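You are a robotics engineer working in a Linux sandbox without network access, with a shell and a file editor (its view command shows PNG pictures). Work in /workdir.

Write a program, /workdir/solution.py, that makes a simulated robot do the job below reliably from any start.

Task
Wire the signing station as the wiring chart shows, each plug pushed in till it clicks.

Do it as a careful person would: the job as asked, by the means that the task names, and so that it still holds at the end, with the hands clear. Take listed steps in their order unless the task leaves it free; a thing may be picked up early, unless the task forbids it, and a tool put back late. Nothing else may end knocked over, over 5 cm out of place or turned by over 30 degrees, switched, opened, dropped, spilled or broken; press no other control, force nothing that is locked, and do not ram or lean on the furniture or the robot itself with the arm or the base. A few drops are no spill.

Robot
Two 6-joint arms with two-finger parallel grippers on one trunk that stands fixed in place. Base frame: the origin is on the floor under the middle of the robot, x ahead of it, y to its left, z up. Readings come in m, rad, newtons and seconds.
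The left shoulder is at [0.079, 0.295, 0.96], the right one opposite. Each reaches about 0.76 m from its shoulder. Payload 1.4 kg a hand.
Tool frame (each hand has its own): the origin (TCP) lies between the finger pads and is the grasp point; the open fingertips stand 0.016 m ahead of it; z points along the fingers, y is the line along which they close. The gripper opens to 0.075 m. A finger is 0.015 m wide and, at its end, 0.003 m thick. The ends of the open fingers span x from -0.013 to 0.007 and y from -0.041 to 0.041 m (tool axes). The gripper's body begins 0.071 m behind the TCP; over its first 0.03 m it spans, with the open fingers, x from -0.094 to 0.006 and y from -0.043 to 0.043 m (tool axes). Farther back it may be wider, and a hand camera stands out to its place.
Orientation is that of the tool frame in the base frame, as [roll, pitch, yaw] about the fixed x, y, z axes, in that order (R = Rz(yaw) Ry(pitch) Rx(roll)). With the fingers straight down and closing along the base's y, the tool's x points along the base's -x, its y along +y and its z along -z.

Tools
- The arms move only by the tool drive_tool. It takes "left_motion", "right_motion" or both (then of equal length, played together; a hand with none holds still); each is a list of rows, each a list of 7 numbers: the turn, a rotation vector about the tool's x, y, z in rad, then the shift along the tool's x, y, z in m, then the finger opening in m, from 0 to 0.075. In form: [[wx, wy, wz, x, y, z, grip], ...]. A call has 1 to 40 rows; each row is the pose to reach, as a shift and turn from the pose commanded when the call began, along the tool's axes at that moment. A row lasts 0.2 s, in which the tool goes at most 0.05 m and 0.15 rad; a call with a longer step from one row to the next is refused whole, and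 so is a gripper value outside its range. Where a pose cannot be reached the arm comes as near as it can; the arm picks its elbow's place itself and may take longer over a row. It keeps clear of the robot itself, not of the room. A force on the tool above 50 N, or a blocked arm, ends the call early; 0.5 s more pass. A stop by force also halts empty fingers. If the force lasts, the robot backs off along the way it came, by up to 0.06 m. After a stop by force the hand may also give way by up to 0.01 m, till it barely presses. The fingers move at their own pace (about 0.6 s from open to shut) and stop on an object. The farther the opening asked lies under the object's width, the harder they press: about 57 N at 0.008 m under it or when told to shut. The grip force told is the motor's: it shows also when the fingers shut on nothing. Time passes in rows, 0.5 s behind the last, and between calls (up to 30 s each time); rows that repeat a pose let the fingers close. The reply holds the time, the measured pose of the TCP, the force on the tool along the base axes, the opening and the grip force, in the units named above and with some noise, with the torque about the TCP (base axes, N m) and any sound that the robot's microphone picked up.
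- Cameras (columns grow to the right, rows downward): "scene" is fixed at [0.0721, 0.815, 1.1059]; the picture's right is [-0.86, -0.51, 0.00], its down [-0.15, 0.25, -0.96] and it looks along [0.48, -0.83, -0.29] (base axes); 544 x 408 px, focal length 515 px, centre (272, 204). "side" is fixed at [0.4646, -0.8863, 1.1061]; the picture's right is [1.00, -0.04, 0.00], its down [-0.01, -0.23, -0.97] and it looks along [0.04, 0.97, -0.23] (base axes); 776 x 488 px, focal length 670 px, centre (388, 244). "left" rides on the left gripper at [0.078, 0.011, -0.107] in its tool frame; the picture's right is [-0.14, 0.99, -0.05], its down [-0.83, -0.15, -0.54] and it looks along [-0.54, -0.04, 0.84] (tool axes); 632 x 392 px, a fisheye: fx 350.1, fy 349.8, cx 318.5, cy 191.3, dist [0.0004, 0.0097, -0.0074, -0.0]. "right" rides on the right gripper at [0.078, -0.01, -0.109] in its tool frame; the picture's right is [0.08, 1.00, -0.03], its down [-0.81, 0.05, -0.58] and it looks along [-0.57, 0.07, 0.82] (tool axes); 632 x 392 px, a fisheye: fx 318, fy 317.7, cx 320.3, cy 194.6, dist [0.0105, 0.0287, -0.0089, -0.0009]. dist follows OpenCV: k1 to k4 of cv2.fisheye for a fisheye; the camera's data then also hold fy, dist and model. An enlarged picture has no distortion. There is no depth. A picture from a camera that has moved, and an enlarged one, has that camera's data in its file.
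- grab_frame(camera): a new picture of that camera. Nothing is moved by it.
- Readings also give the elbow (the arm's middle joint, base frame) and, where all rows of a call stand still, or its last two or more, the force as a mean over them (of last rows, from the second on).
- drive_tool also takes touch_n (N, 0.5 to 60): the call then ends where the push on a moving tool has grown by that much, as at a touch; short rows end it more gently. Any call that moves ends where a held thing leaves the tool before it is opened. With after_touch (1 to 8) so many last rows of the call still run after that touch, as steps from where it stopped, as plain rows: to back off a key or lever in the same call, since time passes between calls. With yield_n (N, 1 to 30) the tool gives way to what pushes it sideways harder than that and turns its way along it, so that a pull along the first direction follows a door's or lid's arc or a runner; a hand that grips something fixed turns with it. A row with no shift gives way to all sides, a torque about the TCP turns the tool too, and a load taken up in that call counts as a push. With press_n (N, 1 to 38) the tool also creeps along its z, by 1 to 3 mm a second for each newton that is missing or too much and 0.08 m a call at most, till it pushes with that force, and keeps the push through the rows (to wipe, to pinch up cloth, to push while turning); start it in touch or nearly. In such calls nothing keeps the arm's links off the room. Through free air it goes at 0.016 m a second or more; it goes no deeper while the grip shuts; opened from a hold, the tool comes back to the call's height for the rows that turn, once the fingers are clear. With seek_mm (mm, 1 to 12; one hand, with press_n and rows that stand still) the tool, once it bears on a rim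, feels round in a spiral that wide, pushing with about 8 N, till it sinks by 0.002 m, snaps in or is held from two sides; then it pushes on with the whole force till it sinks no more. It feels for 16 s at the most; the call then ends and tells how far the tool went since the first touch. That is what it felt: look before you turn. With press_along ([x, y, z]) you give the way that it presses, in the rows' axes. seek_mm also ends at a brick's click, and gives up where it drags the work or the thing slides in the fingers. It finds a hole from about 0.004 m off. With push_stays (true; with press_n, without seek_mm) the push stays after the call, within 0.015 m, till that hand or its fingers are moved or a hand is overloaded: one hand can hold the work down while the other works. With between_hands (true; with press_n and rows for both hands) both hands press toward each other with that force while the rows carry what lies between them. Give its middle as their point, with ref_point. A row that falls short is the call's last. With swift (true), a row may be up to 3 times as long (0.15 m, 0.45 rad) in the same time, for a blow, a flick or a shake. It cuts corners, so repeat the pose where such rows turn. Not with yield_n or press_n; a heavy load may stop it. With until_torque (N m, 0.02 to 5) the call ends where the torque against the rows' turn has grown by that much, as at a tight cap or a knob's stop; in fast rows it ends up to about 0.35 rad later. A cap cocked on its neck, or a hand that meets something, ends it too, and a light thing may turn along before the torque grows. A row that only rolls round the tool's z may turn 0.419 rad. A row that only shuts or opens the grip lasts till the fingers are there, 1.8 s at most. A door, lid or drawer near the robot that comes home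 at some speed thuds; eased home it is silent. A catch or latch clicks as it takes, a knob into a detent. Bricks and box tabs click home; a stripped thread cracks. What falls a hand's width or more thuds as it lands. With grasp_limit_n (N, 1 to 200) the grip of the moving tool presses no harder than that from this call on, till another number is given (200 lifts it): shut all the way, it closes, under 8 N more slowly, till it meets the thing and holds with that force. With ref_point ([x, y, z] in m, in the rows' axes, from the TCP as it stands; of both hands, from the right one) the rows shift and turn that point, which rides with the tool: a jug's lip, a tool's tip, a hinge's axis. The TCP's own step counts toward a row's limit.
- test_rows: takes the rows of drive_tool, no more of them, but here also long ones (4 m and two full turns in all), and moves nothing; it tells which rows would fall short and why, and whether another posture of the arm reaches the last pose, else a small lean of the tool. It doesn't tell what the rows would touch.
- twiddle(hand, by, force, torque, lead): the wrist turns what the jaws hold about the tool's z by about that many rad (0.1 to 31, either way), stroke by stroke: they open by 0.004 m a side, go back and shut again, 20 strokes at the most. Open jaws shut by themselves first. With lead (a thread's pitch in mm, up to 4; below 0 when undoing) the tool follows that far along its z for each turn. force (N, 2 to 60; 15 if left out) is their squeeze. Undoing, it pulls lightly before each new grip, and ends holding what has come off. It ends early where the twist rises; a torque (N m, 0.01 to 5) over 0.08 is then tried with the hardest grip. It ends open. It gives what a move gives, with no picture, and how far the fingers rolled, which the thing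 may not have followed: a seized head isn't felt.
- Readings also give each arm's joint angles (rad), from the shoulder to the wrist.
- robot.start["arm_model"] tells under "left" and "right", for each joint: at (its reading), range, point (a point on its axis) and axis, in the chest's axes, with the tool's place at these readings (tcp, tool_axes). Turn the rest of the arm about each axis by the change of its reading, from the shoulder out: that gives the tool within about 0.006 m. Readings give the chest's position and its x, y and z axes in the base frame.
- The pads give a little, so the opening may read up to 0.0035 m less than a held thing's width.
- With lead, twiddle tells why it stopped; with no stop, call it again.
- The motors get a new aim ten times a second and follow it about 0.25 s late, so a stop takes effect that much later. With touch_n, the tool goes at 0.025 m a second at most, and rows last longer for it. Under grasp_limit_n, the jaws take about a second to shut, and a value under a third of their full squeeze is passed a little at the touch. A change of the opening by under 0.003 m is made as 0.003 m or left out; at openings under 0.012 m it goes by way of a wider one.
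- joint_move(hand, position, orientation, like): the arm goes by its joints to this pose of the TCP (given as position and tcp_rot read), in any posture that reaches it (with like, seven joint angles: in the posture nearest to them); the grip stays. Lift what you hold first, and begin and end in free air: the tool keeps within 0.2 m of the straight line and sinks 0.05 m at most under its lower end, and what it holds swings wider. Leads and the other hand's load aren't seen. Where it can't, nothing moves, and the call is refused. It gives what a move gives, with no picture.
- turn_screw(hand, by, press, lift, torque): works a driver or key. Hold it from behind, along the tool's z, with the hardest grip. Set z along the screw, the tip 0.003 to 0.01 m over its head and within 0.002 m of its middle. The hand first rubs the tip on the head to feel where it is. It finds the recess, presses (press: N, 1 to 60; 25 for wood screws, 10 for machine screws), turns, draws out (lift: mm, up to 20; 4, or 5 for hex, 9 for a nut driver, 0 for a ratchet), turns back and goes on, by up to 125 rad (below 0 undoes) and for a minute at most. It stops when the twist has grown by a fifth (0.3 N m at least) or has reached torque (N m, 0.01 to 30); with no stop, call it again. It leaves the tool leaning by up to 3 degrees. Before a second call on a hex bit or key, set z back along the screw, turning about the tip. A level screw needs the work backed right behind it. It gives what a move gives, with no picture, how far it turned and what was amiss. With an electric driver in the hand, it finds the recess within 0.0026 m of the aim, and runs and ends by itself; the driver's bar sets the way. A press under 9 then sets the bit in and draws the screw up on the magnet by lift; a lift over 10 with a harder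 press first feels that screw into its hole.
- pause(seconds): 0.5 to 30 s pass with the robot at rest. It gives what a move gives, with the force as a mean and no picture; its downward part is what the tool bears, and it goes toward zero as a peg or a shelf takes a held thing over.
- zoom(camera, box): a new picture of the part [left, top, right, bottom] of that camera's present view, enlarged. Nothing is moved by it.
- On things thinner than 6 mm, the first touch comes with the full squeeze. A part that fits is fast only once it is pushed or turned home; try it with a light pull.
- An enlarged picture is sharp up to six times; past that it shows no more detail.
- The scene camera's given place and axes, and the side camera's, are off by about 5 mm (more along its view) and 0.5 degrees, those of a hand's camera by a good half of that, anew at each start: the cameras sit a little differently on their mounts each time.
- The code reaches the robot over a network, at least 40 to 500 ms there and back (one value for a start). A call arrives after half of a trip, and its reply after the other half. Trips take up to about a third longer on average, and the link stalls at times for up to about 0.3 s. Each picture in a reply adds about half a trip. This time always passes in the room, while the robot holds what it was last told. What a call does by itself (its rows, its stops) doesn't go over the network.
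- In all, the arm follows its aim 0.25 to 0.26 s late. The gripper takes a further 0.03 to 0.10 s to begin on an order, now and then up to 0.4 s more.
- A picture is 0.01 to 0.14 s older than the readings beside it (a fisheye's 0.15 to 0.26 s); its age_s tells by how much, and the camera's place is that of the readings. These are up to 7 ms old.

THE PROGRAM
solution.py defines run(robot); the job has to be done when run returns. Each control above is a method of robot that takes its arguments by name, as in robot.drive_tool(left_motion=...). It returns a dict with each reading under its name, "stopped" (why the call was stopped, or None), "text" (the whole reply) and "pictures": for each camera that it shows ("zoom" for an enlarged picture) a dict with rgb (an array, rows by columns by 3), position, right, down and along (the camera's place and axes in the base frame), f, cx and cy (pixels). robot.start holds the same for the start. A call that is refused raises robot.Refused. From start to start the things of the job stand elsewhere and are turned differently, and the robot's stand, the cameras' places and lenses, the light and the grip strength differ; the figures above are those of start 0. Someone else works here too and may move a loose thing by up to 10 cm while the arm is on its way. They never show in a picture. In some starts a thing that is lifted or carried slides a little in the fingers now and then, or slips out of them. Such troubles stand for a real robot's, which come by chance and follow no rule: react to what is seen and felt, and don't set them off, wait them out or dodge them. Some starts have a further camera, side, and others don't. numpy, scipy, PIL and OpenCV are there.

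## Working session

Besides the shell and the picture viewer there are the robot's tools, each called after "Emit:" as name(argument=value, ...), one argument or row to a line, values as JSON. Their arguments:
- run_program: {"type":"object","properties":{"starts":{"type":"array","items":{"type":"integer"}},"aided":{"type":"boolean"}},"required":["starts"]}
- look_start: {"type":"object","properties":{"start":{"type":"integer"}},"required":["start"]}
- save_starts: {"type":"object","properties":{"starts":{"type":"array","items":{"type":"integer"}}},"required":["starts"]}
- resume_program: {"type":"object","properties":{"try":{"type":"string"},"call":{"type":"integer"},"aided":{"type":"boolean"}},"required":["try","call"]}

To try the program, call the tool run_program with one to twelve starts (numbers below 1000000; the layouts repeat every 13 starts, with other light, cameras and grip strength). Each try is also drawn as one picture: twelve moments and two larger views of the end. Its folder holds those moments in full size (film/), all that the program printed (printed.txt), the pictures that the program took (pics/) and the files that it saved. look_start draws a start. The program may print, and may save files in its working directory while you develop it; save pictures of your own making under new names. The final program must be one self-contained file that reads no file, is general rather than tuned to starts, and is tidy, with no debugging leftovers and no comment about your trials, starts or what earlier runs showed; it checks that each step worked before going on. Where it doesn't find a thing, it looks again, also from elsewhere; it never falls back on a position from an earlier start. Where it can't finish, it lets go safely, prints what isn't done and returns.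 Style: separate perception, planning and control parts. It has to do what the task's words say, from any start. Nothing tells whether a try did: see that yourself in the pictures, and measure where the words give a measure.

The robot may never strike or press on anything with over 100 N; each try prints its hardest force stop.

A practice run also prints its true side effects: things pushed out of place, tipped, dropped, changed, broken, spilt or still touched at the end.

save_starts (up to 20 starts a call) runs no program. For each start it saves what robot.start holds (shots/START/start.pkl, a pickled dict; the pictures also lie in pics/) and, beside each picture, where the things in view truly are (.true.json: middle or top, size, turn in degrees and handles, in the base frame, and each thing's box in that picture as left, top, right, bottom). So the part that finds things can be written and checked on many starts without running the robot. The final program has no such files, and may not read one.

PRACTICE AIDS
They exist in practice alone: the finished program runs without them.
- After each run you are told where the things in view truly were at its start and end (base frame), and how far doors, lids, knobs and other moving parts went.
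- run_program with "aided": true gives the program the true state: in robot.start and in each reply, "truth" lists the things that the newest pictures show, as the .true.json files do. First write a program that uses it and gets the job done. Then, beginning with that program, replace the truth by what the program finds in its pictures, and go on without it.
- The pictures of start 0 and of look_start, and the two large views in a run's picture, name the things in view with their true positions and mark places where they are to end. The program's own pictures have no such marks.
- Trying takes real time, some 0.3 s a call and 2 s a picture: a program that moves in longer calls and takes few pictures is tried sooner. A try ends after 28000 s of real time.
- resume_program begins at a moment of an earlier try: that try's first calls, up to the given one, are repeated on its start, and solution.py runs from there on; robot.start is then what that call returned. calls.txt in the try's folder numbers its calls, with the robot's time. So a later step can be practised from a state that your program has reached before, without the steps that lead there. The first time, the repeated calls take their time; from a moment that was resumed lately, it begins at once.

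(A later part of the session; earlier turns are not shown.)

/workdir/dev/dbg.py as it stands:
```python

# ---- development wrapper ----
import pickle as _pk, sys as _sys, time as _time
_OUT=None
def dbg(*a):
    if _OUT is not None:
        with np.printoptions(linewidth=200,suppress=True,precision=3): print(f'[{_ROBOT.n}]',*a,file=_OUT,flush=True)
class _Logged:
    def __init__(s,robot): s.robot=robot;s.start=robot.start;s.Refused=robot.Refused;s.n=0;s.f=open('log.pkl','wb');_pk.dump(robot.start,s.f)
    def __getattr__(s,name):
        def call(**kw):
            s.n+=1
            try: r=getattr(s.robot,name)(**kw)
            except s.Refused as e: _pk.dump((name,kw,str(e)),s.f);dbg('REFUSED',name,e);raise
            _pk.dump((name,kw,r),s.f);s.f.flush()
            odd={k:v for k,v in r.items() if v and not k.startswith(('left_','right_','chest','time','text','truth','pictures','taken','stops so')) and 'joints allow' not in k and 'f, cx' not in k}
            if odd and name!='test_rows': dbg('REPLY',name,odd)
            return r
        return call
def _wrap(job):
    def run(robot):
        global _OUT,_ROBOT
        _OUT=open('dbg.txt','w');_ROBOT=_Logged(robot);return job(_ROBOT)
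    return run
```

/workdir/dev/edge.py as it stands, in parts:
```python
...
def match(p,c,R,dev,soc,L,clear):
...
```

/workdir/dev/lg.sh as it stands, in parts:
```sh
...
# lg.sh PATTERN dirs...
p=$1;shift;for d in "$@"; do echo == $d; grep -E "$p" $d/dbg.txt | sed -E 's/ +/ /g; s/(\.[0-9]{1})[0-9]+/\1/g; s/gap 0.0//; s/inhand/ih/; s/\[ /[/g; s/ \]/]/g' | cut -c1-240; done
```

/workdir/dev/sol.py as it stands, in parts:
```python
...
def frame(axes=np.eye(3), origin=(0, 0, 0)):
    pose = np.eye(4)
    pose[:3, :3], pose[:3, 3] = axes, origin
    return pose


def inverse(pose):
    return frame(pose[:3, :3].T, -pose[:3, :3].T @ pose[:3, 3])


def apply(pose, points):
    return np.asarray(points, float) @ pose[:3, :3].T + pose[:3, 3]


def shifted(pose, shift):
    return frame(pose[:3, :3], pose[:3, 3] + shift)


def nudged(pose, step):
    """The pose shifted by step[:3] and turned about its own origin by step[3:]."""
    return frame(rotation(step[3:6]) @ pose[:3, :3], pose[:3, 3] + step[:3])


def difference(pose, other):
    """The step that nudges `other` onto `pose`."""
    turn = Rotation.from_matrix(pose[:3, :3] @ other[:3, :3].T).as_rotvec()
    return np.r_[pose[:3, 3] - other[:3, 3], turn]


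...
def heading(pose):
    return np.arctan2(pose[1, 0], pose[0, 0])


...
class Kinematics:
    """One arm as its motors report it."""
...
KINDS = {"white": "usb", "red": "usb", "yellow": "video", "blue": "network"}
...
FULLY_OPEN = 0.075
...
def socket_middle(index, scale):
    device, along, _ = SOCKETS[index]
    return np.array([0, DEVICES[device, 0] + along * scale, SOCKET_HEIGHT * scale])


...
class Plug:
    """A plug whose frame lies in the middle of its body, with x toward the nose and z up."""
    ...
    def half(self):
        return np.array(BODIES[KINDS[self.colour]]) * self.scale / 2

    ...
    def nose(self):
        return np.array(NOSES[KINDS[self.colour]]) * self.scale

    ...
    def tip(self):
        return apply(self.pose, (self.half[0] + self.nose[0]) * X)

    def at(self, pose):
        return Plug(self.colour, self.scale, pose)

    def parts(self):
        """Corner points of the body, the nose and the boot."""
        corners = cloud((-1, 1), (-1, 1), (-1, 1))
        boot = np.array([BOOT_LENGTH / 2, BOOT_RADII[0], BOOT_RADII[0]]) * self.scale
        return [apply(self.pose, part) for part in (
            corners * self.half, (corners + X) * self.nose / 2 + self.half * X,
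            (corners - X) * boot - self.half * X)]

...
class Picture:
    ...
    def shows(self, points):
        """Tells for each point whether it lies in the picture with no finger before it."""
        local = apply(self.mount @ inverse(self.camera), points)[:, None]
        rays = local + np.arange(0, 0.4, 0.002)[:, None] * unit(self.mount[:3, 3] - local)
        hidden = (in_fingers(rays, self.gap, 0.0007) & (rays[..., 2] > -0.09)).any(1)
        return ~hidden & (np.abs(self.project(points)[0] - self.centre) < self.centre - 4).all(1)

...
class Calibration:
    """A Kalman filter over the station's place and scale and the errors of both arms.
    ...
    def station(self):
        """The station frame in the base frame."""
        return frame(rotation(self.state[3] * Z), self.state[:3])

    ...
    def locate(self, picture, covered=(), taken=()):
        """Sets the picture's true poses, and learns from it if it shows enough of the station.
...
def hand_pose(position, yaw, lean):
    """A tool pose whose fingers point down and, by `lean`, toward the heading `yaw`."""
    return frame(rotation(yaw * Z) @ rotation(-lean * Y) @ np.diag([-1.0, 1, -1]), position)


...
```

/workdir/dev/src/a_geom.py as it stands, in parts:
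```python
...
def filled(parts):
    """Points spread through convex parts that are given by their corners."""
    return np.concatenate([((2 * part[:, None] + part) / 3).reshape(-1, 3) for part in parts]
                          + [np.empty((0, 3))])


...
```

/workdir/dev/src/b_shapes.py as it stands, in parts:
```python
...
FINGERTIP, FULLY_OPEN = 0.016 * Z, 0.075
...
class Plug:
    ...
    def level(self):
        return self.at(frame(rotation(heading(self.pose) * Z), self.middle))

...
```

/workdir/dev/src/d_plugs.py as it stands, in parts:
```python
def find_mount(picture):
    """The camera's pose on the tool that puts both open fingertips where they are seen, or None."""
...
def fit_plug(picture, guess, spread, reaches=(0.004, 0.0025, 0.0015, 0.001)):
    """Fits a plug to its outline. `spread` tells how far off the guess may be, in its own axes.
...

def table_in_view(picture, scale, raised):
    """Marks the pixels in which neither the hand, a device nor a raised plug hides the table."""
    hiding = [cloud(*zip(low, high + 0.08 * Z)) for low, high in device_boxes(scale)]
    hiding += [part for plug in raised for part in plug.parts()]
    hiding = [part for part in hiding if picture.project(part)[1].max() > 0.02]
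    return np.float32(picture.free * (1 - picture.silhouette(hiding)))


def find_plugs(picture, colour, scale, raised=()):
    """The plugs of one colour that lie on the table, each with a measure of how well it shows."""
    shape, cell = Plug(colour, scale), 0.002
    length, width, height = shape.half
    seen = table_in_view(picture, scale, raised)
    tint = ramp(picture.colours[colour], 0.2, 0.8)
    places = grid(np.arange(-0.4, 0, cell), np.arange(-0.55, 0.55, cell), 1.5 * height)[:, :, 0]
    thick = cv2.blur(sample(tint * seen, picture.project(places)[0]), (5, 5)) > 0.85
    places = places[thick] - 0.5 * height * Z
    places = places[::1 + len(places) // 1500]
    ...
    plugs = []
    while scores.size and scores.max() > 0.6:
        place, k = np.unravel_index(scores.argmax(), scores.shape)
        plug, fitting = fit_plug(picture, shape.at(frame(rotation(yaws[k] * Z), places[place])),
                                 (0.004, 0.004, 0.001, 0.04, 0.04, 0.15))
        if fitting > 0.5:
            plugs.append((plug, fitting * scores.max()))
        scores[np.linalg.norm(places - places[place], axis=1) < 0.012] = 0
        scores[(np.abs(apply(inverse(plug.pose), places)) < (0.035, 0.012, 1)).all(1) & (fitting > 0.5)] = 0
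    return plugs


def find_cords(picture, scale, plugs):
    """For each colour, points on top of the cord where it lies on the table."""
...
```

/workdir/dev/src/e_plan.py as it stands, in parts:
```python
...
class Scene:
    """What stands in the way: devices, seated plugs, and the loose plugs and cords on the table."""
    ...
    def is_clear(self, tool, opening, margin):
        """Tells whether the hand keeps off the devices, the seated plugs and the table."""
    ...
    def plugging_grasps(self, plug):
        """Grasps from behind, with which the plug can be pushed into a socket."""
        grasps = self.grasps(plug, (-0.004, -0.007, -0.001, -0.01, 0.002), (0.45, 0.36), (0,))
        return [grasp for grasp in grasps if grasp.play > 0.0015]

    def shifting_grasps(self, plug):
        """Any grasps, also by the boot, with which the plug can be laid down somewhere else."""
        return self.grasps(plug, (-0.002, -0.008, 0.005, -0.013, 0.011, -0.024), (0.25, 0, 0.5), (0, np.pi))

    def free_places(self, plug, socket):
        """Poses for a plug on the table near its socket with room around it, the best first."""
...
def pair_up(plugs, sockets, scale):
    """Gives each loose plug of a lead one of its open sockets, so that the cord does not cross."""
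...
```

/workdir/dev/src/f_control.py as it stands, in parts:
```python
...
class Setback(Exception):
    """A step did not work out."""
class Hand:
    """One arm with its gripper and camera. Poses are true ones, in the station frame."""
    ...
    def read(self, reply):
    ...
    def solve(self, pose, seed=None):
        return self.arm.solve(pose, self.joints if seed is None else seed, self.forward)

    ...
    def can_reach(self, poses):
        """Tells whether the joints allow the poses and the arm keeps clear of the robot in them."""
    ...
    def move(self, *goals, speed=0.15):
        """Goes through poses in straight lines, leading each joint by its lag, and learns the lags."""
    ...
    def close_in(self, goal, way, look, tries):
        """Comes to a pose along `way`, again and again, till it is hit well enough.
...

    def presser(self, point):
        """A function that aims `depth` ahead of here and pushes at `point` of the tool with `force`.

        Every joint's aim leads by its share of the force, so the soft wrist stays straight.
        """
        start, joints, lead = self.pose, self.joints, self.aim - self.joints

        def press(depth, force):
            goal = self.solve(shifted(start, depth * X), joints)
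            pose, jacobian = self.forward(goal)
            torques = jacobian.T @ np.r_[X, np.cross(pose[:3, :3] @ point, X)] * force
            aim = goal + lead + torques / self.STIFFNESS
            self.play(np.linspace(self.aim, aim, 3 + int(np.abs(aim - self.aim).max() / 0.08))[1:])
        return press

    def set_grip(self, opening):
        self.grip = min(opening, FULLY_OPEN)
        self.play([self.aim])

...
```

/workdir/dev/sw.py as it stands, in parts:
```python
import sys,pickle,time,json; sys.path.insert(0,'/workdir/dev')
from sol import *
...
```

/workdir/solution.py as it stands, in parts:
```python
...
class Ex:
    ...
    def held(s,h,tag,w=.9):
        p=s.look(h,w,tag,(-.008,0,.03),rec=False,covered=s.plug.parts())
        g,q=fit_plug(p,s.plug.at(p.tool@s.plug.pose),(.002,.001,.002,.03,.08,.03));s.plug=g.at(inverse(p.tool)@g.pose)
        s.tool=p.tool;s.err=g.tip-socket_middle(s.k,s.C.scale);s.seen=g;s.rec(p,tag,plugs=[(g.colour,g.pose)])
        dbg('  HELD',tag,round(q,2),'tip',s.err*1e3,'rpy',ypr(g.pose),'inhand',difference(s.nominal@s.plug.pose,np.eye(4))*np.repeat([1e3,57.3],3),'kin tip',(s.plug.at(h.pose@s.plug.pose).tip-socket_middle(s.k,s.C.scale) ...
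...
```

```bash
cd /workdir && python - <<'E'
def sub(f,a,b):
    s=open(f).read();assert s.count(a)==1,(f,a,s.count(a));open(f,'w').write(s.replace(a,b))
f='dev/src/f_control.py'
sub(f,'''        """A function that aims `depth` ahead of here and pushes at `point` of the tool with `force`.''','''        """A function that goes on by `shift` from here and pushes ahead with `force` at the tool's `point`.''')
sub(f,'''        def press(depth, force):
            goal = self.solve(shifted(start, depth * X), joints)''','''        def press(shift, force=0):
            goal = self.solve(shifted(start, shift), joints)''')
sub(f,'def presser(self, point):','def presser(self, point=FINGERTIP):')
sub('dev/src/d_plugs.py','''def table_in_view(''','''def track_plug(picture, guess, spread):
    """The plug near its guessed pose, or None; it may have slid or turned a little."""
    plug, fitting = fit_plug(picture, guess, spread)
    for step in np.r_[np.eye(6), -np.eye(6)] * (0.005, 0.004, 0.004, 0.2, 0.25, 0.2):
        if fitting > 0.7:
            break
        other = fit_plug(picture, guess.at(guess.pose @ nudged(np.eye(4), step)), 2 * np.asarray(spread))
        plug, fitting = other if other[1] > fitting + 0.1 else (plug, fitting)
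    picture.fitting = fitting  #DBG
    return plug if fitting > 0.45 else None


def table_in_view(''')
E
cat > dev/sub.py <<'E'
def sub(f,a,b):
    import glob
    f=glob.glob('/workdir/dev/src/'+f+'*')[0] if '/' not in f else f
    s=open(f).read();assert s.count(a)==1,(f,a,s.count(a));open(f,'w').write(s.replace(a,b))
def cut(f,a,b,new):
    "replace from the start of a up to (not including) b"
    import glob
    f=glob.glob('/workdir/dev/src/'+f+'*')[0] if '/' not in f else f
    s=open(f).read();assert s.count(a)==1,(f,a,s.count(a));i=s.index(a);j=s.index(b,i+1) if b else len(s);open(f,'w').write(s[:i]+new+s[j:])
E
cat > dev/src/g_job.py <<'E'
class Job:
    """The steps of the job. Each of them raises Setback if it does not work out."""

    # Poses of the left hand in the base frame (position, yaw, lean); the right hand mirrors them.
    PARKED = (0.27, 0.32, 1.02), 0, 0.15
    OVER_TABLE = [((0.26, 0.24, 0.9), 0, 0), ((0.29, 0.16, 0.87), 0, 0), ((0.24, 0.1, 0.87), 0, 0),
                  ((0.29, 0.2, 0.87), -0.8, 0)]
    FACING_STATION = [((0.31, 0.22, 0.95), -0.3, 0.44), ((0.31, 0.08, 0.97), 0, 0.44),
                      ((0.34, 0.15, 0.9), 0, 0.55), ((0.34, -0.02, 0.92), 0, 0.55)]
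    STAND_OFF = 0.0025

    def __init__(self, robot):
        self.calibration = Calibration({side: Kinematics(robot.start, side) for side in ("left", "right")})
        self.hands = [Hand(robot, side, self.calibration) for side in self.calibration.arms]
        self.hand = None  # the hand at work; the other one is parked
        self.held = None  # the plug in its fingers, in the tool frame
        self.wiring = []  # the colour for each socket
        self.seated = {}  # socket: plug

    @property
    def scale(self):
        return self.calibration.scale

    def open_sockets(self, colour):
        return [k for k, wanted in enumerate(self.wiring) if wanted == colour and k not in self.seated]

    # ---- getting about

    def go_to(self, position, yaw, lean):
        sign = self.hand.sign
        self.hand.move(inverse(self.calibration.station)
                       @ hand_pose(np.multiply(position, (1, sign, 1)), sign * yaw, lean))

    def use(self, hand):
        """Parks the hand at work, unless it is the one wanted."""
        if self.hand not in (None, hand):
            self.go_to(*self.PARKED)
        self.hand = hand

    def nearest_hands(self, *points):
        spots = apply(self.calibration.station, points)
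        return sorted(self.hands, key=lambda hand: np.linalg.norm(spots - hand.arm.points[0], axis=1).max())

    def look(self, width, toward=(0, 0, 0.03)):
        picture = self.hand.picture(width, toward)
        ok = \
        self.calibration.locate(picture, self.held.parts() if self.held else (), self.seated)
        dbg("look", self.hand.side, ok, "%d/%d/%d m%.1f" % picture.stats[:4], list(picture.sockets), self.calibration.state[:5])  #DBG
        return picture

    # ---- finding things

    def calibrate(self):
        """Finds how the camera sits on the hand, then where the hand is against the station."""
        hand, calibration = self.hand, self.calibration
        for pose in self.OVER_TABLE:
            self.go_to(*pose)
            mount = find_mount(hand.picture(0.8))
            dbg("MOUNT", mount is not None)  #DBG
            if mount is not None:
                hand.mount = mount
                break
        before = calibration.state, calibration.spread
        for pose in self.FACING_STATION:
            self.go_to(*pose)
            picture = self.look(2.2)
            rec(self, picture, "s")  #DBG
            if calibration.state is not before[0]:
                hand.move(hand_pose((-0.09, 0.06 * hand.sign, 0.11), 0, 0.6))
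                picture = self.look(1.8)
                rec(self, picture, "c")  #DBG
                if len(picture.sockets) >= 3:
                    return
                dbg("SETBACK calibration")  #DBG
                calibration.state, calibration.spread = before
        raise Setback("the station is not found")

    def read_chart(self):
        for y in (0.0, 0.1, -0.1):
            self.use(self.nearest_hands(y * Y)[0] if y else self.hand)
            self.hand.move(hand_pose((-0.08, y, 0.3), 0, 0.95))
            picture = self.look(1.6)
            rec(self, picture, "chart")  #DBG
            self.wiring = "white yellow yellow white red blue blue red".split()
            return
        raise Setback("the chart cannot be read")

    def survey(self, colour, effort):
        """Looks over the table, from more places if need be, till the lead's loose plugs are seen."""
        sockets, best = self.open_sockets(colour), None
        middle = np.mean([socket_middle(k, self.scale)[1] for k in sockets])
        views = [(-0.13, 0, 0), (-0.15, 0.09, -0.4), (-0.15, -0.09, 0.4), (-0.2, 0.15, 0), (-0.2, -0.15, 0)]
        for x, y, yaw in np.roll(views, -effort, 0):
            place = np.array([x, np.clip(middle + y, -0.33, 0.33), 0.17])
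            self.use(self.nearest_hands(place)[0])
            self.hand.grip = FULLY_OPEN
            self.hand.move(hand_pose(place, yaw, 0.1))
            picture, seated = self.look(2.2, (0.015, 0, 0.03)), list(self.seated.values())
            loose = [plug for tint in KINDS for plug in
                     find_plugs(picture, tint, self.scale, seated)[:len(self.open_sockets(tint))]]
            own = [plug for plug in loose if plug.colour == colour]
            rec(self, picture, "survey", loose)  #DBG
            dbg("SURVEY", colour, [(plug.middle[:2], round(heading(plug.pose), 2)) for plug in own], len(loose))  #DBG
            if own and not (best and len(best[0]) >= len(own)):
                best = own, Scene(self.scale, seated, loose, find_cords(picture, self.scale, seated + loose))
            if len(own) == len(sockets):
                break
        if not best:
            raise Setback(f"no loose {colour} plug is seen")
        return best

    def see_held(self):
        """Checks that the plug is still in the fingers and finds it. Returns the tool's true pose."""
        if self.hand.gap < 0.003:
            raise Setback("the plug has slipped out")
        picture = self.look(1.2, (-0.008, 0, 0.03))
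        plug = track_plug(picture, self.held.at(picture.tool @ self.held.pose),
                          (0.002, 0.001, 0.002, 0.03, 0.08, 0.03))
        rec(self, picture, "held", [plug or self.held.at(picture.tool @ self.held.pose)])  #DBG
        if plug is None:
            raise Setback("the plug is not seen in the fingers")
        self.held = plug.at(inverse(picture.tool) @ plug.pose)
        dbg_held(self, picture, plug)  #DBG
        return picture.tool

    def see_seated(self, picture, socket):
        """The plug at a socket, or None."""
        expected = Plug(self.wiring[socket], self.scale).seated(socket)
        plug = track_plug(picture, expected, (0.003, 0.001, 0.001, 0.03, 0.05, 0.03))
        rec(self, picture, "seated", [plug or expected])  #DBG
        dbg("SEATED", socket, round(picture.fitting, 2), plug and ((plug.middle - expected.middle) * 1e3, ypr(plug.pose)))  #DBG
        return plug if plug and np.linalg.norm((plug.middle - expected.middle)[1:]) < 0.005 else None

    # ---- handling a plug

    def take(self, grasp):
        """Brings the fingers down on both sides of the plug and closes them."""
        hand, plug, miss = self.hand, grasp.plug, None
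        hover = 2 * plug.half[2] + 0.001

        def look(attempt, height=hover):
            nonlocal plug, miss
            picture = self.look(1.2)
            found = track_plug(picture, plug, (0.003, 0.003, 0.002, 0.05, 0.05, 0.05))
            rec(self, picture, "take", [found or plug])  #DBG
            if found is None:
                raise Setback("the plug is no longer where it lay")
            plug, goal = found, shifted(grasp.tool(found), height * Z)
            miss = (apply(picture.tool, FINGERTIP) - apply(goal, FINGERTIP)) @ plug.level().pose[:3, :3]
            dbg("TAKE", round(height * 1e3), round(picture.fitting, 2), "miss", miss * 1e3, "at", plug.middle * 1e3, ypr(plug.pose), hand.force)  #DBG
            allowed = np.array([0.002, max(0.6 * grasp.play, 0.0008), 0.004]) * (1 + 0.15 * attempt)
            return picture.tool, goal, (np.abs(miss) < allowed).all()

        hand.grip = grasp.opening
        hand.move(*(shifted(grasp.tool(plug), height * Z) for height in (0.09, 0.05, 0.04)))
        look(0, 0.04)
        hand.close_in(shifted(grasp.tool(plug), hover * Z), -Z, look, 7)
        lower, depth = hand.presser(), hover
        for _ in range(2):
            depth += min(miss[2], 0.004)
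            lower(-depth * Z)
            tool = look(0, 0)[0]
            if miss[2] < 0.0012:
                break
        if miss[2] > 0.003:
            raise Setback("a finger has come down on something")
        hand.set_grip(0)
        self.held = plug.at(inverse(tool) @ plug.pose)
        self.held.pose[1, 3] = 0
        if hand.gap > grasp.width:
            hand.set_grip(0)
        dbg("GAP", round((hand.gap - grasp.width) * 1e3, 1))  #DBG
        if not -0.004 < hand.gap - grasp.width < 0.001:
            raise Setback("the fingers have not closed on the plug alone")
        hand.move(shifted(hand.pose, 0.025 * Z), speed=0.06)
        self.see_held()

    def tool_for(self, plug):
        """The tool pose that brings the held plug to the pose of `plug`."""
        return plug.pose @ inverse(self.held.pose)

    def carry(self, goal):
        """Takes the held plug to a tool pose, over the seated plugs if any are on the way."""
        poses = [self.hand.pose, goal]
        low, high = sorted(pose[1, 3] for pose in poses)
        in_the_way = any(low - 0.035 < plug.middle[1] < high + 0.035 for plug in self.seated.values())
        height = 0.075 if in_the_way else 0.045
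        self.hand.move(*(shifted(pose, max(height - pose[2, 3], 0) * Z) for pose in poses), goal, speed=0.08)

    def let_go(self):
        """Opens the fingers a little and raises the hand."""
        self.hand.set_grip(max(self.hand.grip, self.hand.gap + 0.014))
        self.held = None
        pose = self.hand.pose
        if pose[2, 3] < 0.08:
            self.hand.move(shifted(pose, 0.02 * Z), shifted(pose, (-0.01, 0, 0.1 - pose[2, 3])), speed=0.07)

    def lay_down(self, tool):
        self.carry(shifted(tool, 0.02 * Z))
        self.hand.move(shifted(tool, 0.001 * Z), speed=0.04)
        self.let_go()

    def line_up(self, socket, offset):
        """Brings the held plug's tip right before the socket."""
        wanted = self.held.before(socket, -self.STAND_OFF)

        def look(attempt):
            tool = self.see_held()
            wanted = Plug(self.held.colour, self.scale).before(socket, -self.STAND_OFF)
            miss = apply(tool, self.held.tip) - wanted.tip - offset
            allowed = np.array([0.002, 0.0005, 0.0006]) * (1 + 0.1 * attempt)
            return tool, shifted(self.tool_for(wanted), offset), (np.abs(miss) < allowed).all()

        return self.hand.close_in(shifted(self.tool_for(wanted), offset), X - 0.4 * Z, look, 10)

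    def push_home(self):
        """Pushes the lined-up plug in till it clicks, or else draws it back. Tells which."""
        hand = self.hand
        press, stroke = hand.presser(self.held.tip), self.STAND_OFF + self.held.nose[0]
        hand.sounds, entry = "", [(0.0, 1), (0.003, 2), (0.006, 4), (0.008, 7)]
        for depth, force in entry:
            press(depth * X, force)
            dbg("PUSH", force, hand.sounds)  #DBG
            if force == 2: self.see_held()  #DBG
        if apply(self.see_held(), self.held.tip)[0] > 0.0015:
            for force in range(10, 35, 3):
                if "snap" in hand.sounds:
                    break
                try:
                    press(min(stroke - 0.001, 0.001 * force) * X, force)
                except Setback:
                    break
                dbg("PUSH", force, hand.sounds, apply(hand.pose, self.held.tip)[0] * 1e3, hand.force)  #DBG
        if "snap" in hand.sounds:
            press(stroke * X, 0.5)
            return True
        dbg("MISSED")  #DBG
        for depth, force in ((0.004, 2), (0.0, 0), (-0.005, -2)):
            press(depth * X, force)
        return False

    def plug_in(self, socket, scene):
        self.carry(self.tool_for(self.held.before(socket, -0.025)))
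        self.see_held()
        for offset in np.array([(0, 0, -0.5), (0, 0, -0.5), (0, 0.8, 0), (0, -0.8, 0), (0, 0, -1.5), (0, 0, 0.8)]) / 1000:
            if not scene.is_clear(self.tool_for(self.held.seated(socket)), self.hand.gap, -0.003):
                raise Setback("the plug sits badly in the fingers")
            if self.line_up(socket, offset) and self.push_home():
                self.let_go()
                plug = self.see_seated(self.look(1.2), socket)
                if plug is None:
                    raise Setback("the plug has not stayed in its socket")
                self.seated[socket] = plug
                return
        raise Setback("the plug does not go in")

    def wire_one(self, colour, effort):
        """Plugs in one end of a lead, or first lays it where it can be taken from behind."""
        plugs, scene = self.survey(colour, effort)
        pairs = pair_up(plugs, self.open_sockets(colour), self.scale)
        options = [(grasp, socket) for plug, socket in pairs for grasp in scene.plugging_grasps(plug)]
        for grasp, socket in sorted(options, key=lambda option: option[0].cost):
            poses = [grasp.tool(grasp.plug), grasp.tool(grasp.plug.seated(socket))]
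            for hand in self.nearest_hands(*(pose[:3, 3] for pose in poses)):
                if hand.can_reach(poses):
                    dbg("WIRE", colour, socket, hand.side, grasp.plug.middle, "play", round(grasp.play * 1e3, 1), "cost", round(grasp.cost, 1))  #DBG
                    self.use(hand)
                    self.take(grasp)
                    return self.plug_in(socket, scene)
        options = [(grasp, socket) for plug, socket in pairs for grasp in scene.shifting_grasps(plug)]
        for grasp, socket in sorted(options, key=lambda option: option[0].cost):
            for place in scene.free_places(grasp.plug, socket)[:1]:
                poses = [grasp.tool(grasp.plug), place @ grasp.hold]
                for hand in self.nearest_hands(*(pose[:3, 3] for pose in poses)):
                    if hand.can_reach(poses):
                        dbg("SHIFT", colour, socket, hand.side, grasp.plug.middle, "play", round(grasp.play * 1e3, 1), "cost", round(grasp.cost, 1), place[:3, 3])  #DBG
                        self.use(hand)
                        self.take(grasp)
                        return self.lay_down(poses[1])
        raise Setback(f"no {colour} plug can be reached")

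    def recover(self):
        """After a setback: lays down what the hand holds, if anything, and raises the hand."""
        if self.held and self.hand.gap > 0.003:
            plug = self.held.at(self.hand.pose @ self.held.pose)
            lowest = min(filled(plug.parts())[:, 2].min(), apply(self.hand.pose, FINGERTIP)[2] - 0.002)
            if plug.tip[0] < 0.001 and lowest > 0.008:
                return self.lay_down(shifted(self.hand.pose, (min(-0.06 - plug.tip[0], 0), 0, -lowest)))
        self.let_go()

    def run(self):
        for hand in self.hands[::-1]:
            self.use(hand)
        for hand in self.hands:
            self.use(hand)
            self.calibrate()
        self.read_chart()
        leads = sorted(dict.fromkeys(self.wiring[::-1]), key=lambda colour: np.ptp(self.open_sockets(colour)))
        for round_ in range(2):
            for colour in leads:
                setbacks = 0
                for _ in range(6):
                    if not self.open_sockets(colour) or setbacks >= 2:
                        break
                    try:
                        self.wire_one(colour, 2 * round_ + setbacks)
                    except Setback as setback:
                        dbg("SETBACK", setback)  #DBG
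                        setbacks += 1
                        self.recover()
        self.use(None)
        print("seated", sorted(self.seated))


@_wrap  #DBG
def run(robot):
    Job(robot).run()
E
python - <<'E'
import sys; sys.path.insert(0,'/workdir/dev')
from sub import *
sub('d_','''    """The plugs of one colour that lie on the table, each with a measure of how well it shows."""''','''    """The plugs of one colour that lie on the table, the clearest first."""''')
sub('d_','''(fitting > 0.5)] = 0
    return plugs''','''(fitting > 0.5)] = 0
    return [plug for plug, _ in sorted(plugs, key=lambda found: -found[1])]''')
E
cat >> dev/dbg.py <<'E'
def ypr(P): return np.degrees(Rotation.from_matrix(P[:3,:3]).as_euler('xyz'))
_PP=None
def rec(job,p,tag,plugs=()):
    global _PP
    _PP=_PP or open('pp.pkl','wb')
    _pk.dump(dict(aim=job.hand.aim,data=dict(rgb=p.rgb.astype(np.uint8),f=p.focal,cx=p.centre[0]+.5,cy=p.centre[1]+.5),side=p.side,joints=p.joints,gap=p.gap,mount=p.mount,camera=p.camera,tag=tag,scale=job.scale,n=_ROBOT.n,plugs=[(g.colour,g.pose) for g in plugs],seated={k:(g.colour,g.pose) for k,g in job.seated.items()},state=job.calibration.state,spread=job.calibration.spread,sockets=p.sockets),_PP);_PP.flush()
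def dbg_held(job,p,g):
    m=min((socket_middle(k,job.scale) for k in range(8)),key=lambda m:abs(m[1]-g.tip[1]));h=job.hand
    nominal=hand_pose([-.004,0,.0028-g.half[2]],0,.45)@frame(origin=-FINGERTIP)
    dbg('  HELD',round(p.fitting,2),'tip',(g.tip-m)*1e3,'rpy',ypr(g.pose),'inhand',difference(nominal@job.held.pose,np.eye(4))*np.repeat([1e3,57.3],3),'kin',(apply(h.pose,job.held.tip)-m)*1e3,'F',h.force)
E
sed -i "s/_pk.dump((name,kw,r),s.f)/_pk.dump((name,kw,{k:v for k,v in r.items() if k!='pictures'}),s.f)/" dev/dbg.py
cat > dev/build.sh <<'E'
#!/bin/bash
# build.sh : debug build -> dev/sol.py and solution.py ; build.sh final : without the #DBG lines
cd /workdir; cat dev/src/[a-f]*.py dev/dbg.py dev/src/[g-z]*.py > dev/sol.py
if [ "$1" = final ]; then cat dev/src/*.py | grep -v '#DBG' > solution.py; else cat dev/sol.py "$@" > solution.py; fi
python -c "import ast;ast.parse(open('solution.py').read())"; python -m pyflakes solution.py 2>/dev/null; wc -l solution.py
E
dev/build.sh
```

```text
1378 solution.py
```

Emit:
run_program(
  starts=[0,3,7,12],
)

```text
start 0: the program ran to its end; ended at 1672 s after 810 calls; force stops 0; side effects: none; picture: runs/012_start0/film.png
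truly, at the start (base frame, m): white lead middle [0.279, 0.134, 0.741]; white plug middle [0.427, 0.011, 0.743], turned -75.0 degrees; white plug middle [0.339, 0.348, 0.743], turned -45.0 degrees; yellow lead middle [0.377, 0.261, 0.741]; yellow plug middle [0.428, 0.187, 0.744], turned -108.0 degrees; yellow plug middle [0.463, 0.299, 0.744], turned -100.0 degrees; red lead middle [0.358, -0.11, 0.74]; red plug middle [0.407, 0.068, 0.743], turned -65.0 degrees; red plug middle [0.525, -0.189, 0.743], turned -65.0 degrees; blue lead middle [0.414, -0.107, 0.741]; blue plug middle [0.449, -0.013, 0.745], turned -51.0 degrees; blue plug middle [0.499, -0.117, 0.745], turned -50.0 degrees
truly, at the end (base frame, m): white lead middle [0.408, 0.235, 0.753]; white plug middle [0.535, 0.12, 0.777], turned -76.0 degrees; white plug middle [0.477, 0.406, 0.776], turned -79.0 degrees; yellow lead middle [0.445, 0.206, 0.771]; yellow plug middle [0.526, 0.168, 0.777], turned -79.0 degrees; yellow plug middle [0.504, 0.273, 0.776], turned -79.0 degrees; red lead middle [0.459, -0.085, 0.752]; red plug middle [0.544, 0.073, 0.776], turned -80.0 degrees; red plug middle [0.602, -0.205, 0.776], turned -79.0 degrees; blue lead middle [0.496, -0.042, 0.769]; blue plug middle [0.557, 0.026, 0.777], turned -80.0 degrees; blue plug middle [0.579, -0.084, 0.777], turned -78.0 degrees
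seated [0, 1, 2, 3, 4, 5, 6, 7]

start 3: the program ran to its end; ended at 1039 s after 595 calls; force stops 0; side effects: none; picture: runs/012_start3/film.png
truly, at the start (base frame, m): white lead middle [0.287, 0.313, 0.739]; white plug middle [0.444, 0.196, 0.742], turned -87.0 degrees; white plug middle [0.374, 0.437, 0.742], turned -93.0 degrees; yellow lead middle [0.349, 0.331, 0.739]; yellow plug middle [0.423, 0.301, 0.742], turned -72.0 degrees; yellow plug middle [0.416, 0.397, 0.742], turned -71.0 degrees; red lead middle [0.432, 0.011, 0.739]; red plug middle [0.541, 0.152, 0.742], turned -134.0 degrees; red plug middle [0.505, -0.142, 0.742], turned -68.0 degrees; blue lead middle [0.457, -0.014, 0.741]; blue plug middle [0.523, 0.021, 0.743], turned -106.0 degrees; blue plug middle [0.536, -0.031, 0.743], turned -64.0 degrees; toilet cleaner bottle middle [0.681, -0.33, 0.87], turned -167.0 degrees
truly, at the end (base frame, m): white lead middle [0.333, 0.317, 0.745]; white plug middle [0.444, 0.195, 0.742], turned -81.0 degrees; white plug middle [0.463, 0.466, 0.776], turned -76.0 degrees; yellow lead middle [0.439, 0.268, 0.767]; yellow plug middle [0.521, 0.233, 0.776], turned -76.0 degrees; yellow plug middle [0.495, 0.335, 0.775], turned -76.0 degrees; red lead middle [0.463, -0.032, 0.751]; red plug middle [0.545, 0.137, 0.775], turned -77.0 degrees; red plug middle [0.614, -0.138, 0.775], turned -75.0 degrees; blue lead middle [0.502, 0.017, 0.767]; blue plug middle [0.56, 0.089, 0.776], turned -76.0 degrees; blue plug middle [0.586, -0.018, 0.776], turned -75.0 degrees; tumbler middle [0.392, 0.667, 0.782], turned 18.0 degrees
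seated [0, 1, 2, 4, 5, 6, 7]

start 7: the program ran to its end; ended at 1786 s after 1129 calls; force stops 0; side effects: none; picture: runs/012_start7/film.png
truly, at the start (base frame, m): white lead middle [0.323, 0.366, 0.747]; white plug middle [0.341, 0.181, 0.75], turned -114.0 degrees; white plug middle [0.484, 0.414, 0.75], turned -152.0 degrees; yellow lead middle [0.356, 0.306, 0.747]; yellow plug middle [0.397, 0.238, 0.75], turned -105.0 degrees; yellow plug middle [0.448, 0.327, 0.75], turned -108.0 degrees; red lead middle [0.306, -0.072, 0.747]; red plug middle [0.402, 0.119, 0.75], turned -61.0 degrees; red plug middle [0.409, -0.155, 0.75], turned -42.0 degrees; blue lead middle [0.351, 0.027, 0.748]; blue plug middle [0.443, 0.038, 0.751], turned -122.0 degrees; blue plug middle [0.385, -0.058, 0.751], turned -120.0 degrees
truly, at the end (base frame, m): white lead middle [0.381, 0.305, 0.753]; white plug middle [0.507, 0.158, 0.783], turned -85.0 degrees; white plug middle [0.477, 0.413, 0.75], turned -130.0 degrees; yellow lead middle [0.426, 0.252, 0.776]; yellow plug middle [0.502, 0.205, 0.783], turned -85.0 degrees; yellow plug middle [0.491, 0.313, 0.783], turned -84.0 degrees; red lead middle [0.41, -0.042, 0.759]; red plug middle [0.511, 0.11, 0.783], turned -86.0 degrees; red plug middle [0.54, -0.173, 0.782], turned -84.0 degrees; blue lead middle [0.451, -0.001, 0.776]; blue plug middle [0.518, 0.062, 0.783], turned -85.0 degrees; blue plug middle [0.529, -0.05, 0.783], turned -85.0 degrees
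seated [1, 2, 3, 4, 5, 6, 7]

start 12: the program ran to its end; ended at 1025 s after 699 calls; force stops 0; side effects: none; picture: runs/012_start12/film.png
truly, at the start (base frame, m): white lead middle [0.296, 0.126, 0.741]; white plug middle [0.451, 0.019, 0.743], turned -69.0 degrees; white plug middle [0.379, 0.277, 0.743], turned -65.0 degrees; yellow lead middle [0.358, 0.146, 0.741]; yellow plug middle [0.426, 0.114, 0.744], turned -71.0 degrees; yellow plug middle [0.429, 0.199, 0.744], turned -87.0 degrees; red lead middle [0.304, -0.139, 0.741]; red plug middle [0.415, -0.018, 0.743], turned -101.0 degrees; red plug middle [0.442, -0.269, 0.743], turned -96.0 degrees; blue lead middle [0.362, -0.168, 0.741]; blue plug middle [0.373, -0.089, 0.745], turned -52.0 degrees; blue plug middle [0.461, -0.153, 0.745], turned -62.0 degrees
truly, at the end (base frame, m): white lead middle [0.393, 0.188, 0.752]; white plug middle [0.521, 0.036, 0.776], turned -85.0 degrees; white plug middle [0.492, 0.326, 0.775], turned -84.0 degrees; yellow lead middle [0.441, 0.13, 0.77]; yellow plug middle [0.516, 0.083, 0.776], turned -85.0 degrees; yellow plug middle [0.505, 0.192, 0.776], turned -84.0 degrees; red lead middle [0.422, -0.165, 0.752]; red plug middle [0.525, -0.011, 0.775], turned -83.0 degrees; red plug middle [0.554, -0.294, 0.776], turned -84.0 degrees; blue lead middle [0.466, -0.122, 0.769]; blue plug middle [0.532, -0.057, 0.776], turned -84.0 degrees; blue plug middle [0.543, -0.171, 0.776], turned -84.0 degrees
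seated [0, 1, 2, 3, 4, 5, 6, 7]
```

```bash
cd /workdir && cat > dev/sm.py <<'E'
# sm.py dirs... : one line per handled plug
import sys,re
for d in sys.argv[1:]:
    print('==',d);line=''
    for l in open(d+'/dbg.txt'):
        m=re.match(r'\[(\d+)\]\s+(\S+) ?(.*)',l)
        if not m: continue
        n,k,r=m.groups();r=re.sub(r' +',' ',r)
        if k in('WIRE','SHIFT','DRAG','ROLL'): print(line);w=r.split();line=f"{n} {k} {' '.join(w[:2])} {w[2][0]} {r[r.index('play'):] if 'play' in r else ''} "
        elif k=='TAKE': line+='t' if r[0]!='0' else 'd'
        elif k=='HELD': line+='h'
        elif k=='GAP': line+=f'({r})'
        elif k=='PUSH' and 'snap' in r: line+=f' snap@{r.split()[0]} '
        elif k=='MISSED': line+='X'
        elif k=='SETBACK': line+=f' <{n}:{r[:38]}> '
        elif k=='SURVEY': line+='S%d'%r.count('array')
        elif k=='SEATED': line+=' seat '+' '.join(x[:4] for x in re.findall(r'-?\d+\.\d*',r)[:2])+' '
        elif k=='MOUNT' and 'False' in r: line+=' nomount '
        elif k=='test' and 'short' in r: line+='r'
        elif k=='REPLY' and "{'heard': 'snap'}" not in r: line+=f' !{n}:{r[11:70]}! '
        elif k=='NOTE': line+=f' [{r}] '
    print(line)
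E
python dev/sm.py runs/012_* | cut -c1-330
```

```text
== runs/012_start0
S2r
20 WIRE blue 5 r play 5.1 cost 0.0 tttd(-0.5)hhhhhhh !51:{'stopped': 'stopped in row 4 (right hand): the arm was blo! Xhhhhh !72:{'stopped': 'stopped in row 5 (right hand): the arm was blo! Xhhhh !91:{'stopped': 'stopped in row 4 (right hand): the arm was blo! Xhhhhhhhhh !120:{'stopped': 'stopped in row 4 (right hand): the arm w
187 WIRE blue 5 l play 8.0 cost 0.0 tttdd(-0.8)hhhhhhhhh snap@25  seat 0.91 -0.1 S1
232 WIRE blue 6 r play 8.0 cost 0.0 tttd(-0.7)hhhhhhhhh snap@16  seat 0.91 0.78 S2
272 WIRE yellow 1 l play 8.0 cost 0.0 tttd(-0.6)hhhhhhhXhhhhhhhhhhhhhhhhhhhhhhhhhhhhhhhhhhhhhhhhhhhhhhhhhh <409:the plug does not go in>  !412:{'left hand out of reach, approached as far as the arm can'!  <412:the arm does not reach> S2
417 WIRE red 4 l play 8.0 cost 0.0 tttd(-0.6)hhhhhhhhh snap@10  seat 0.94 -1.0 S1
456 WIRE red 7 r play 8.0 cost 0.0 tttdd(-0.6)hhhhhhhh snap@13  seat 1.0 1.07 S2
495 WIRE white 0 l play 8.0 cost 0.0 ttd(-0.6)hhhhhh !521:{'stopped': 'stopped in row 4 (left hand): the arm was bloc!  seat 1.0 1.27 S1
528 WIRE white 3 l play 7.5 cost 0.0 tttd(-0.6)hhhhhhh snap@16  seat 1.0 -0.0 S2
563 WIRE yellow 2 l play 7.3 cost 0.9 ttdd(-0.3)hhhhhhhhhhhh !604:{'stopped': 'stopped in row 5 (left hand): the arm was bloc! Xhhhhhhhh !631:{'stopped': 'stopped in row 4 (left hand): the arm was bloc! Xhhhh !650:{'stopped': 'stopped in row 4 (left hand): the arm was bloc! Xhhhh !669:{'stopped': 'stopped in row 4 (left hand): t
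739 WIRE yellow 1 l play 8.0 cost 0.0 ttd(-0.9)hhhhhh snap@16  seat 0.98 0.52 S1
770 WIRE yellow 2 l play 8.0 cost 0.0 tttd(-0.6)hhhhhhhhhh snap@19  seat 0.98 0.06 
== runs/012_start12
S2
19 WIRE blue 5 r play 8.0 cost 0.0 ttd(-0.6)hhhhhhXhhhh snap@19  seat 0.89 0.79 S1
64 WIRE blue 6 r play 8.0 cost 0.0 ttdd(-0.6)hhhhhh !92:{'stopped': 'stopped in row 5 (right hand): the arm was blo! Xhhhhhhhhhh !122:{'stopped': 'stopped in row 5 (right hand): the arm was blo! XhhhhhhhhhhXhhhhhhhhhhhhhhhhhhh snap@16  seat 0.84 1.46 S2
201 WIRE yellow 1 l play 8.0 cost 0.0 tttd(-0.8)hhhhhhhhh snap@16  seat 0.98 0.54 S1
240 WIRE yellow 2 l play 8.0 cost 0.0 ttdd(-0.7)hhhhhhhh snap@16  seat 0.93 0.74 S2
278 WIRE red 4 r play 4.1 cost 0.0 tttd(-0.7)hhhhhhhhhXhhhhhhhXhhhhhXhhhhXhhhhhhhhhhhhhhhhhhhh <397:the plug does not go in> S2
404 WIRE red 4 r play 6.6 cost 0.0 tttdd(-0.7)hhhhhhhhhhhXhhhhhhhhhhhhhhhhXhhhhhhhhhhhhXhhhhhhhhhXhhhhhhhhhX <554:the plug does not go in> S2
562 WIRE white 0 l play 8.0 cost 0.0 ttd(-0.7)hhhhhhh snap@16  seat 0.96 0.66 S1
595 WIRE white 3 l play 7.9 cost 0.0 ttd(-0.7)hhhhhh snap@19  seat 0.99 0.21 S2
628 WIRE red 4 r play 8.0 cost 0.0 ttd(-0.5)hhhhhhhh snap@16  seat 0.9 -0.8 S1
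663 WIRE red 7 r play 8.0 cost 0.0 tttd(-0.7)hhhhhhhh snap@19  seat 1.0 1.3 
== runs/012_start3
S2
20 WIRE blue 5 l play 8.0 cost 0.0 tttd(-0.7)hhhhhhhh snap@22  seat 0.93 -0.0 S1
60 WIRE blue 6 r play 8.0 cost 0.0 ttd(-0.7)hhhhhhhhh snap@16  seat 0.9 0.35 S2
98 WIRE yellow 1 l play 8.0 cost 0.0 tttd(-0.6)hhhhhh !126:{'stopped': 'stopped in row 5 (left hand): the arm was bloc! Xhhhhhhhhhhhhhh !164:{'stopped': 'stopped in row 5 (left hand): the arm was bloc! XhhhhhhhhhhhhXhhhhh snap@16  seat 0.98 -0.3 S1
218 WIRE yellow 2 l play 8.0 cost 0.0 tttd(-0.6)hhhhhhhh snap@19  seat 0.97 0.28 S2
257 WIRE red 7 r play 8.0 cost 0.0 tttd(-0.5)hhhhhhhhhh snap@16  seat 0.96 0.28 S1
299 SHIFT red 4 l play 8.0 cost 6.0 [-0.085 -0.025 0.005] ttd(-7.8) <306:the fingers have not closed on the plu> S1
311 SHIFT red 4 l play 8.0 cost 6.0 [-0.085 -0.025 0.005] ttd(-1.9) <320:the plug is not seen in the fingers> S2
327 WIRE white 0 l play 8.0 cost 0.0 tttd(-0.5)hhhhhhh !357:{'stopped': 'stopped in row 5 (left hand): the arm was bloc! Xhhhhhhhhhhhhhhhhh !401:{'stopped': 'stopped in row 5 (left hand): the arm was bloc! Xhhhhhhhhhhhhhhhhh !445:{'stopped': 'stopped in row 5 (left hand): the arm was bloc! Xhhhhhhhhhh <468:the plug does not go i
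475 WIRE white 0 l play 8.0 cost 0.0 tttdd(-0.5)hhhhhh snap@22  seat 0.96 -0.1 S1
512 WIRE white 3 l play 7.7 cost 0.0 tt <518:the plug is no longer where it lay> S1
523 WIRE red 4 l play 8.0 cost 0.0 ttd(-0.5)hhhhhhhhXhhhhh snap@16  seat 0.9 -1.3 S1
573 WIRE white 3 l play 8.0 cost 0.0 tt <579:the plug is no longer where it lay> S1
584 WIRE white 3 l play 8.0 cost 0.0 ttt <592:the plug is no longer where it lay> 
== runs/012_start7
S2r
20 WIRE blue 5 r play 8.0 cost 0.0 ttdd(-0.6)hhhhhhhhhhXhhhhXhhhhhhhhXhhhhXhhhhhXhhhhX <129:the plug does not go in> S2
137 WIRE blue 5 l play 8.0 cost 0.0 ttd(-0.6)hhhhhhh snap@25  seat 0.94 0.06 S1r
174 WIRE blue 6 l play 8.0 cost 0.0 ttd(-0.6)hhhhhhhhhh snap@16  seat 0.95 1.17 S2
213 WIRE yellow 1 l play 8.0 cost 0.0 ttd(-0.7)hhhhhh snap@19  seat 0.95 -0.9 S1
245 WIRE yellow 2 l play 8.0 cost 0.0 ttd(-0.7)hhhhhhhhXhhhhhhhhXhhhhhhhhXhhhhhhhhXhhhhhhhhhhhXhhhhX <376:the plug does not go in> S1
383 WIRE yellow 2 l play 8.0 cost 0.0 ttd(-0.7)hhhhhh !410:{'stopped': 'stopped in row 3 (left hand): the arm was bloc! Xhhhhhhhhhhhhhhhhhhhhhhhhhh snap@19  seat 0.94 0.00 S2r
480 WIRE red 7 r play 8.0 cost 0.0 ttd(-0.8)hhhhhhhhhh !514:{'stopped': 'stopped in row 5 (right hand): the arm was blo! Xhhhhhhh !538:{'stopped': 'stopped in row 5 (right hand): the arm was blo! Xhhhhhhhhhhh !570:{'stopped': 'stopped in row 5 (right hand): the arm was blo! Xhhhhhhh !594:{'stopped': 'stopped in row 5 (right hand
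626 WIRE red 4 l play 8.0 cost 0.0 ttttd(-0.5)hhhhhhhhhhhhhXhhhhhhhhXhhhhhhhhhhhhXhhhhhhhhhhXhhhhhXhhhhhhhhhX <781:the plug does not go in> S1
788 WIRE red 4 l play 8.0 cost 0.0 tttd(-0.8)hhhhhhhXhhhhhhXhhhhhhhhhhhXhhhhhhhhhhhhhhhhhhhXhhhhhhhhhhhh !935:{'stopped': 'stopped in row 5 (left hand): the arm was bloc! X <938:the plug does not go in> S2
945 WIRE white 3 l play 8.0 cost 0.0 ttd(-0.8)hhhhhhhhhhh !982:{'stopped': 'stopped in row 5 (left hand): the arm was bloc! Xhhhhhhhhhhhhhhhhhhhhhhhhhhhh snap@16  seat 0.99 -0.5 S1
1053 SHIFT white 0 l play 8.0 cost 6.0 [-0.085 0.315 0.005] tttd(-6.0) <1062:the fingers have not closed on the plu> S1
1067 SHIFT white 0 l play 8.0 cost 6.0 [-0.085 0.315 0.005] ttd(-6.0) <1074:the fingers have not closed on the plu> S1
1079 WIRE red 4 l play 8.0 cost 0.0 ttdd(-0.5)hhhhhhhh snap@16  seat 0.92 -0.5 S1
1116 SHIFT white 0 l play 8.0 cost 6.0 [-0.085 0.315 0.005] ttd(-6.6) <1123:the fingers have not closed on the plu> S1 <1127:no white plug can be reached> 
```

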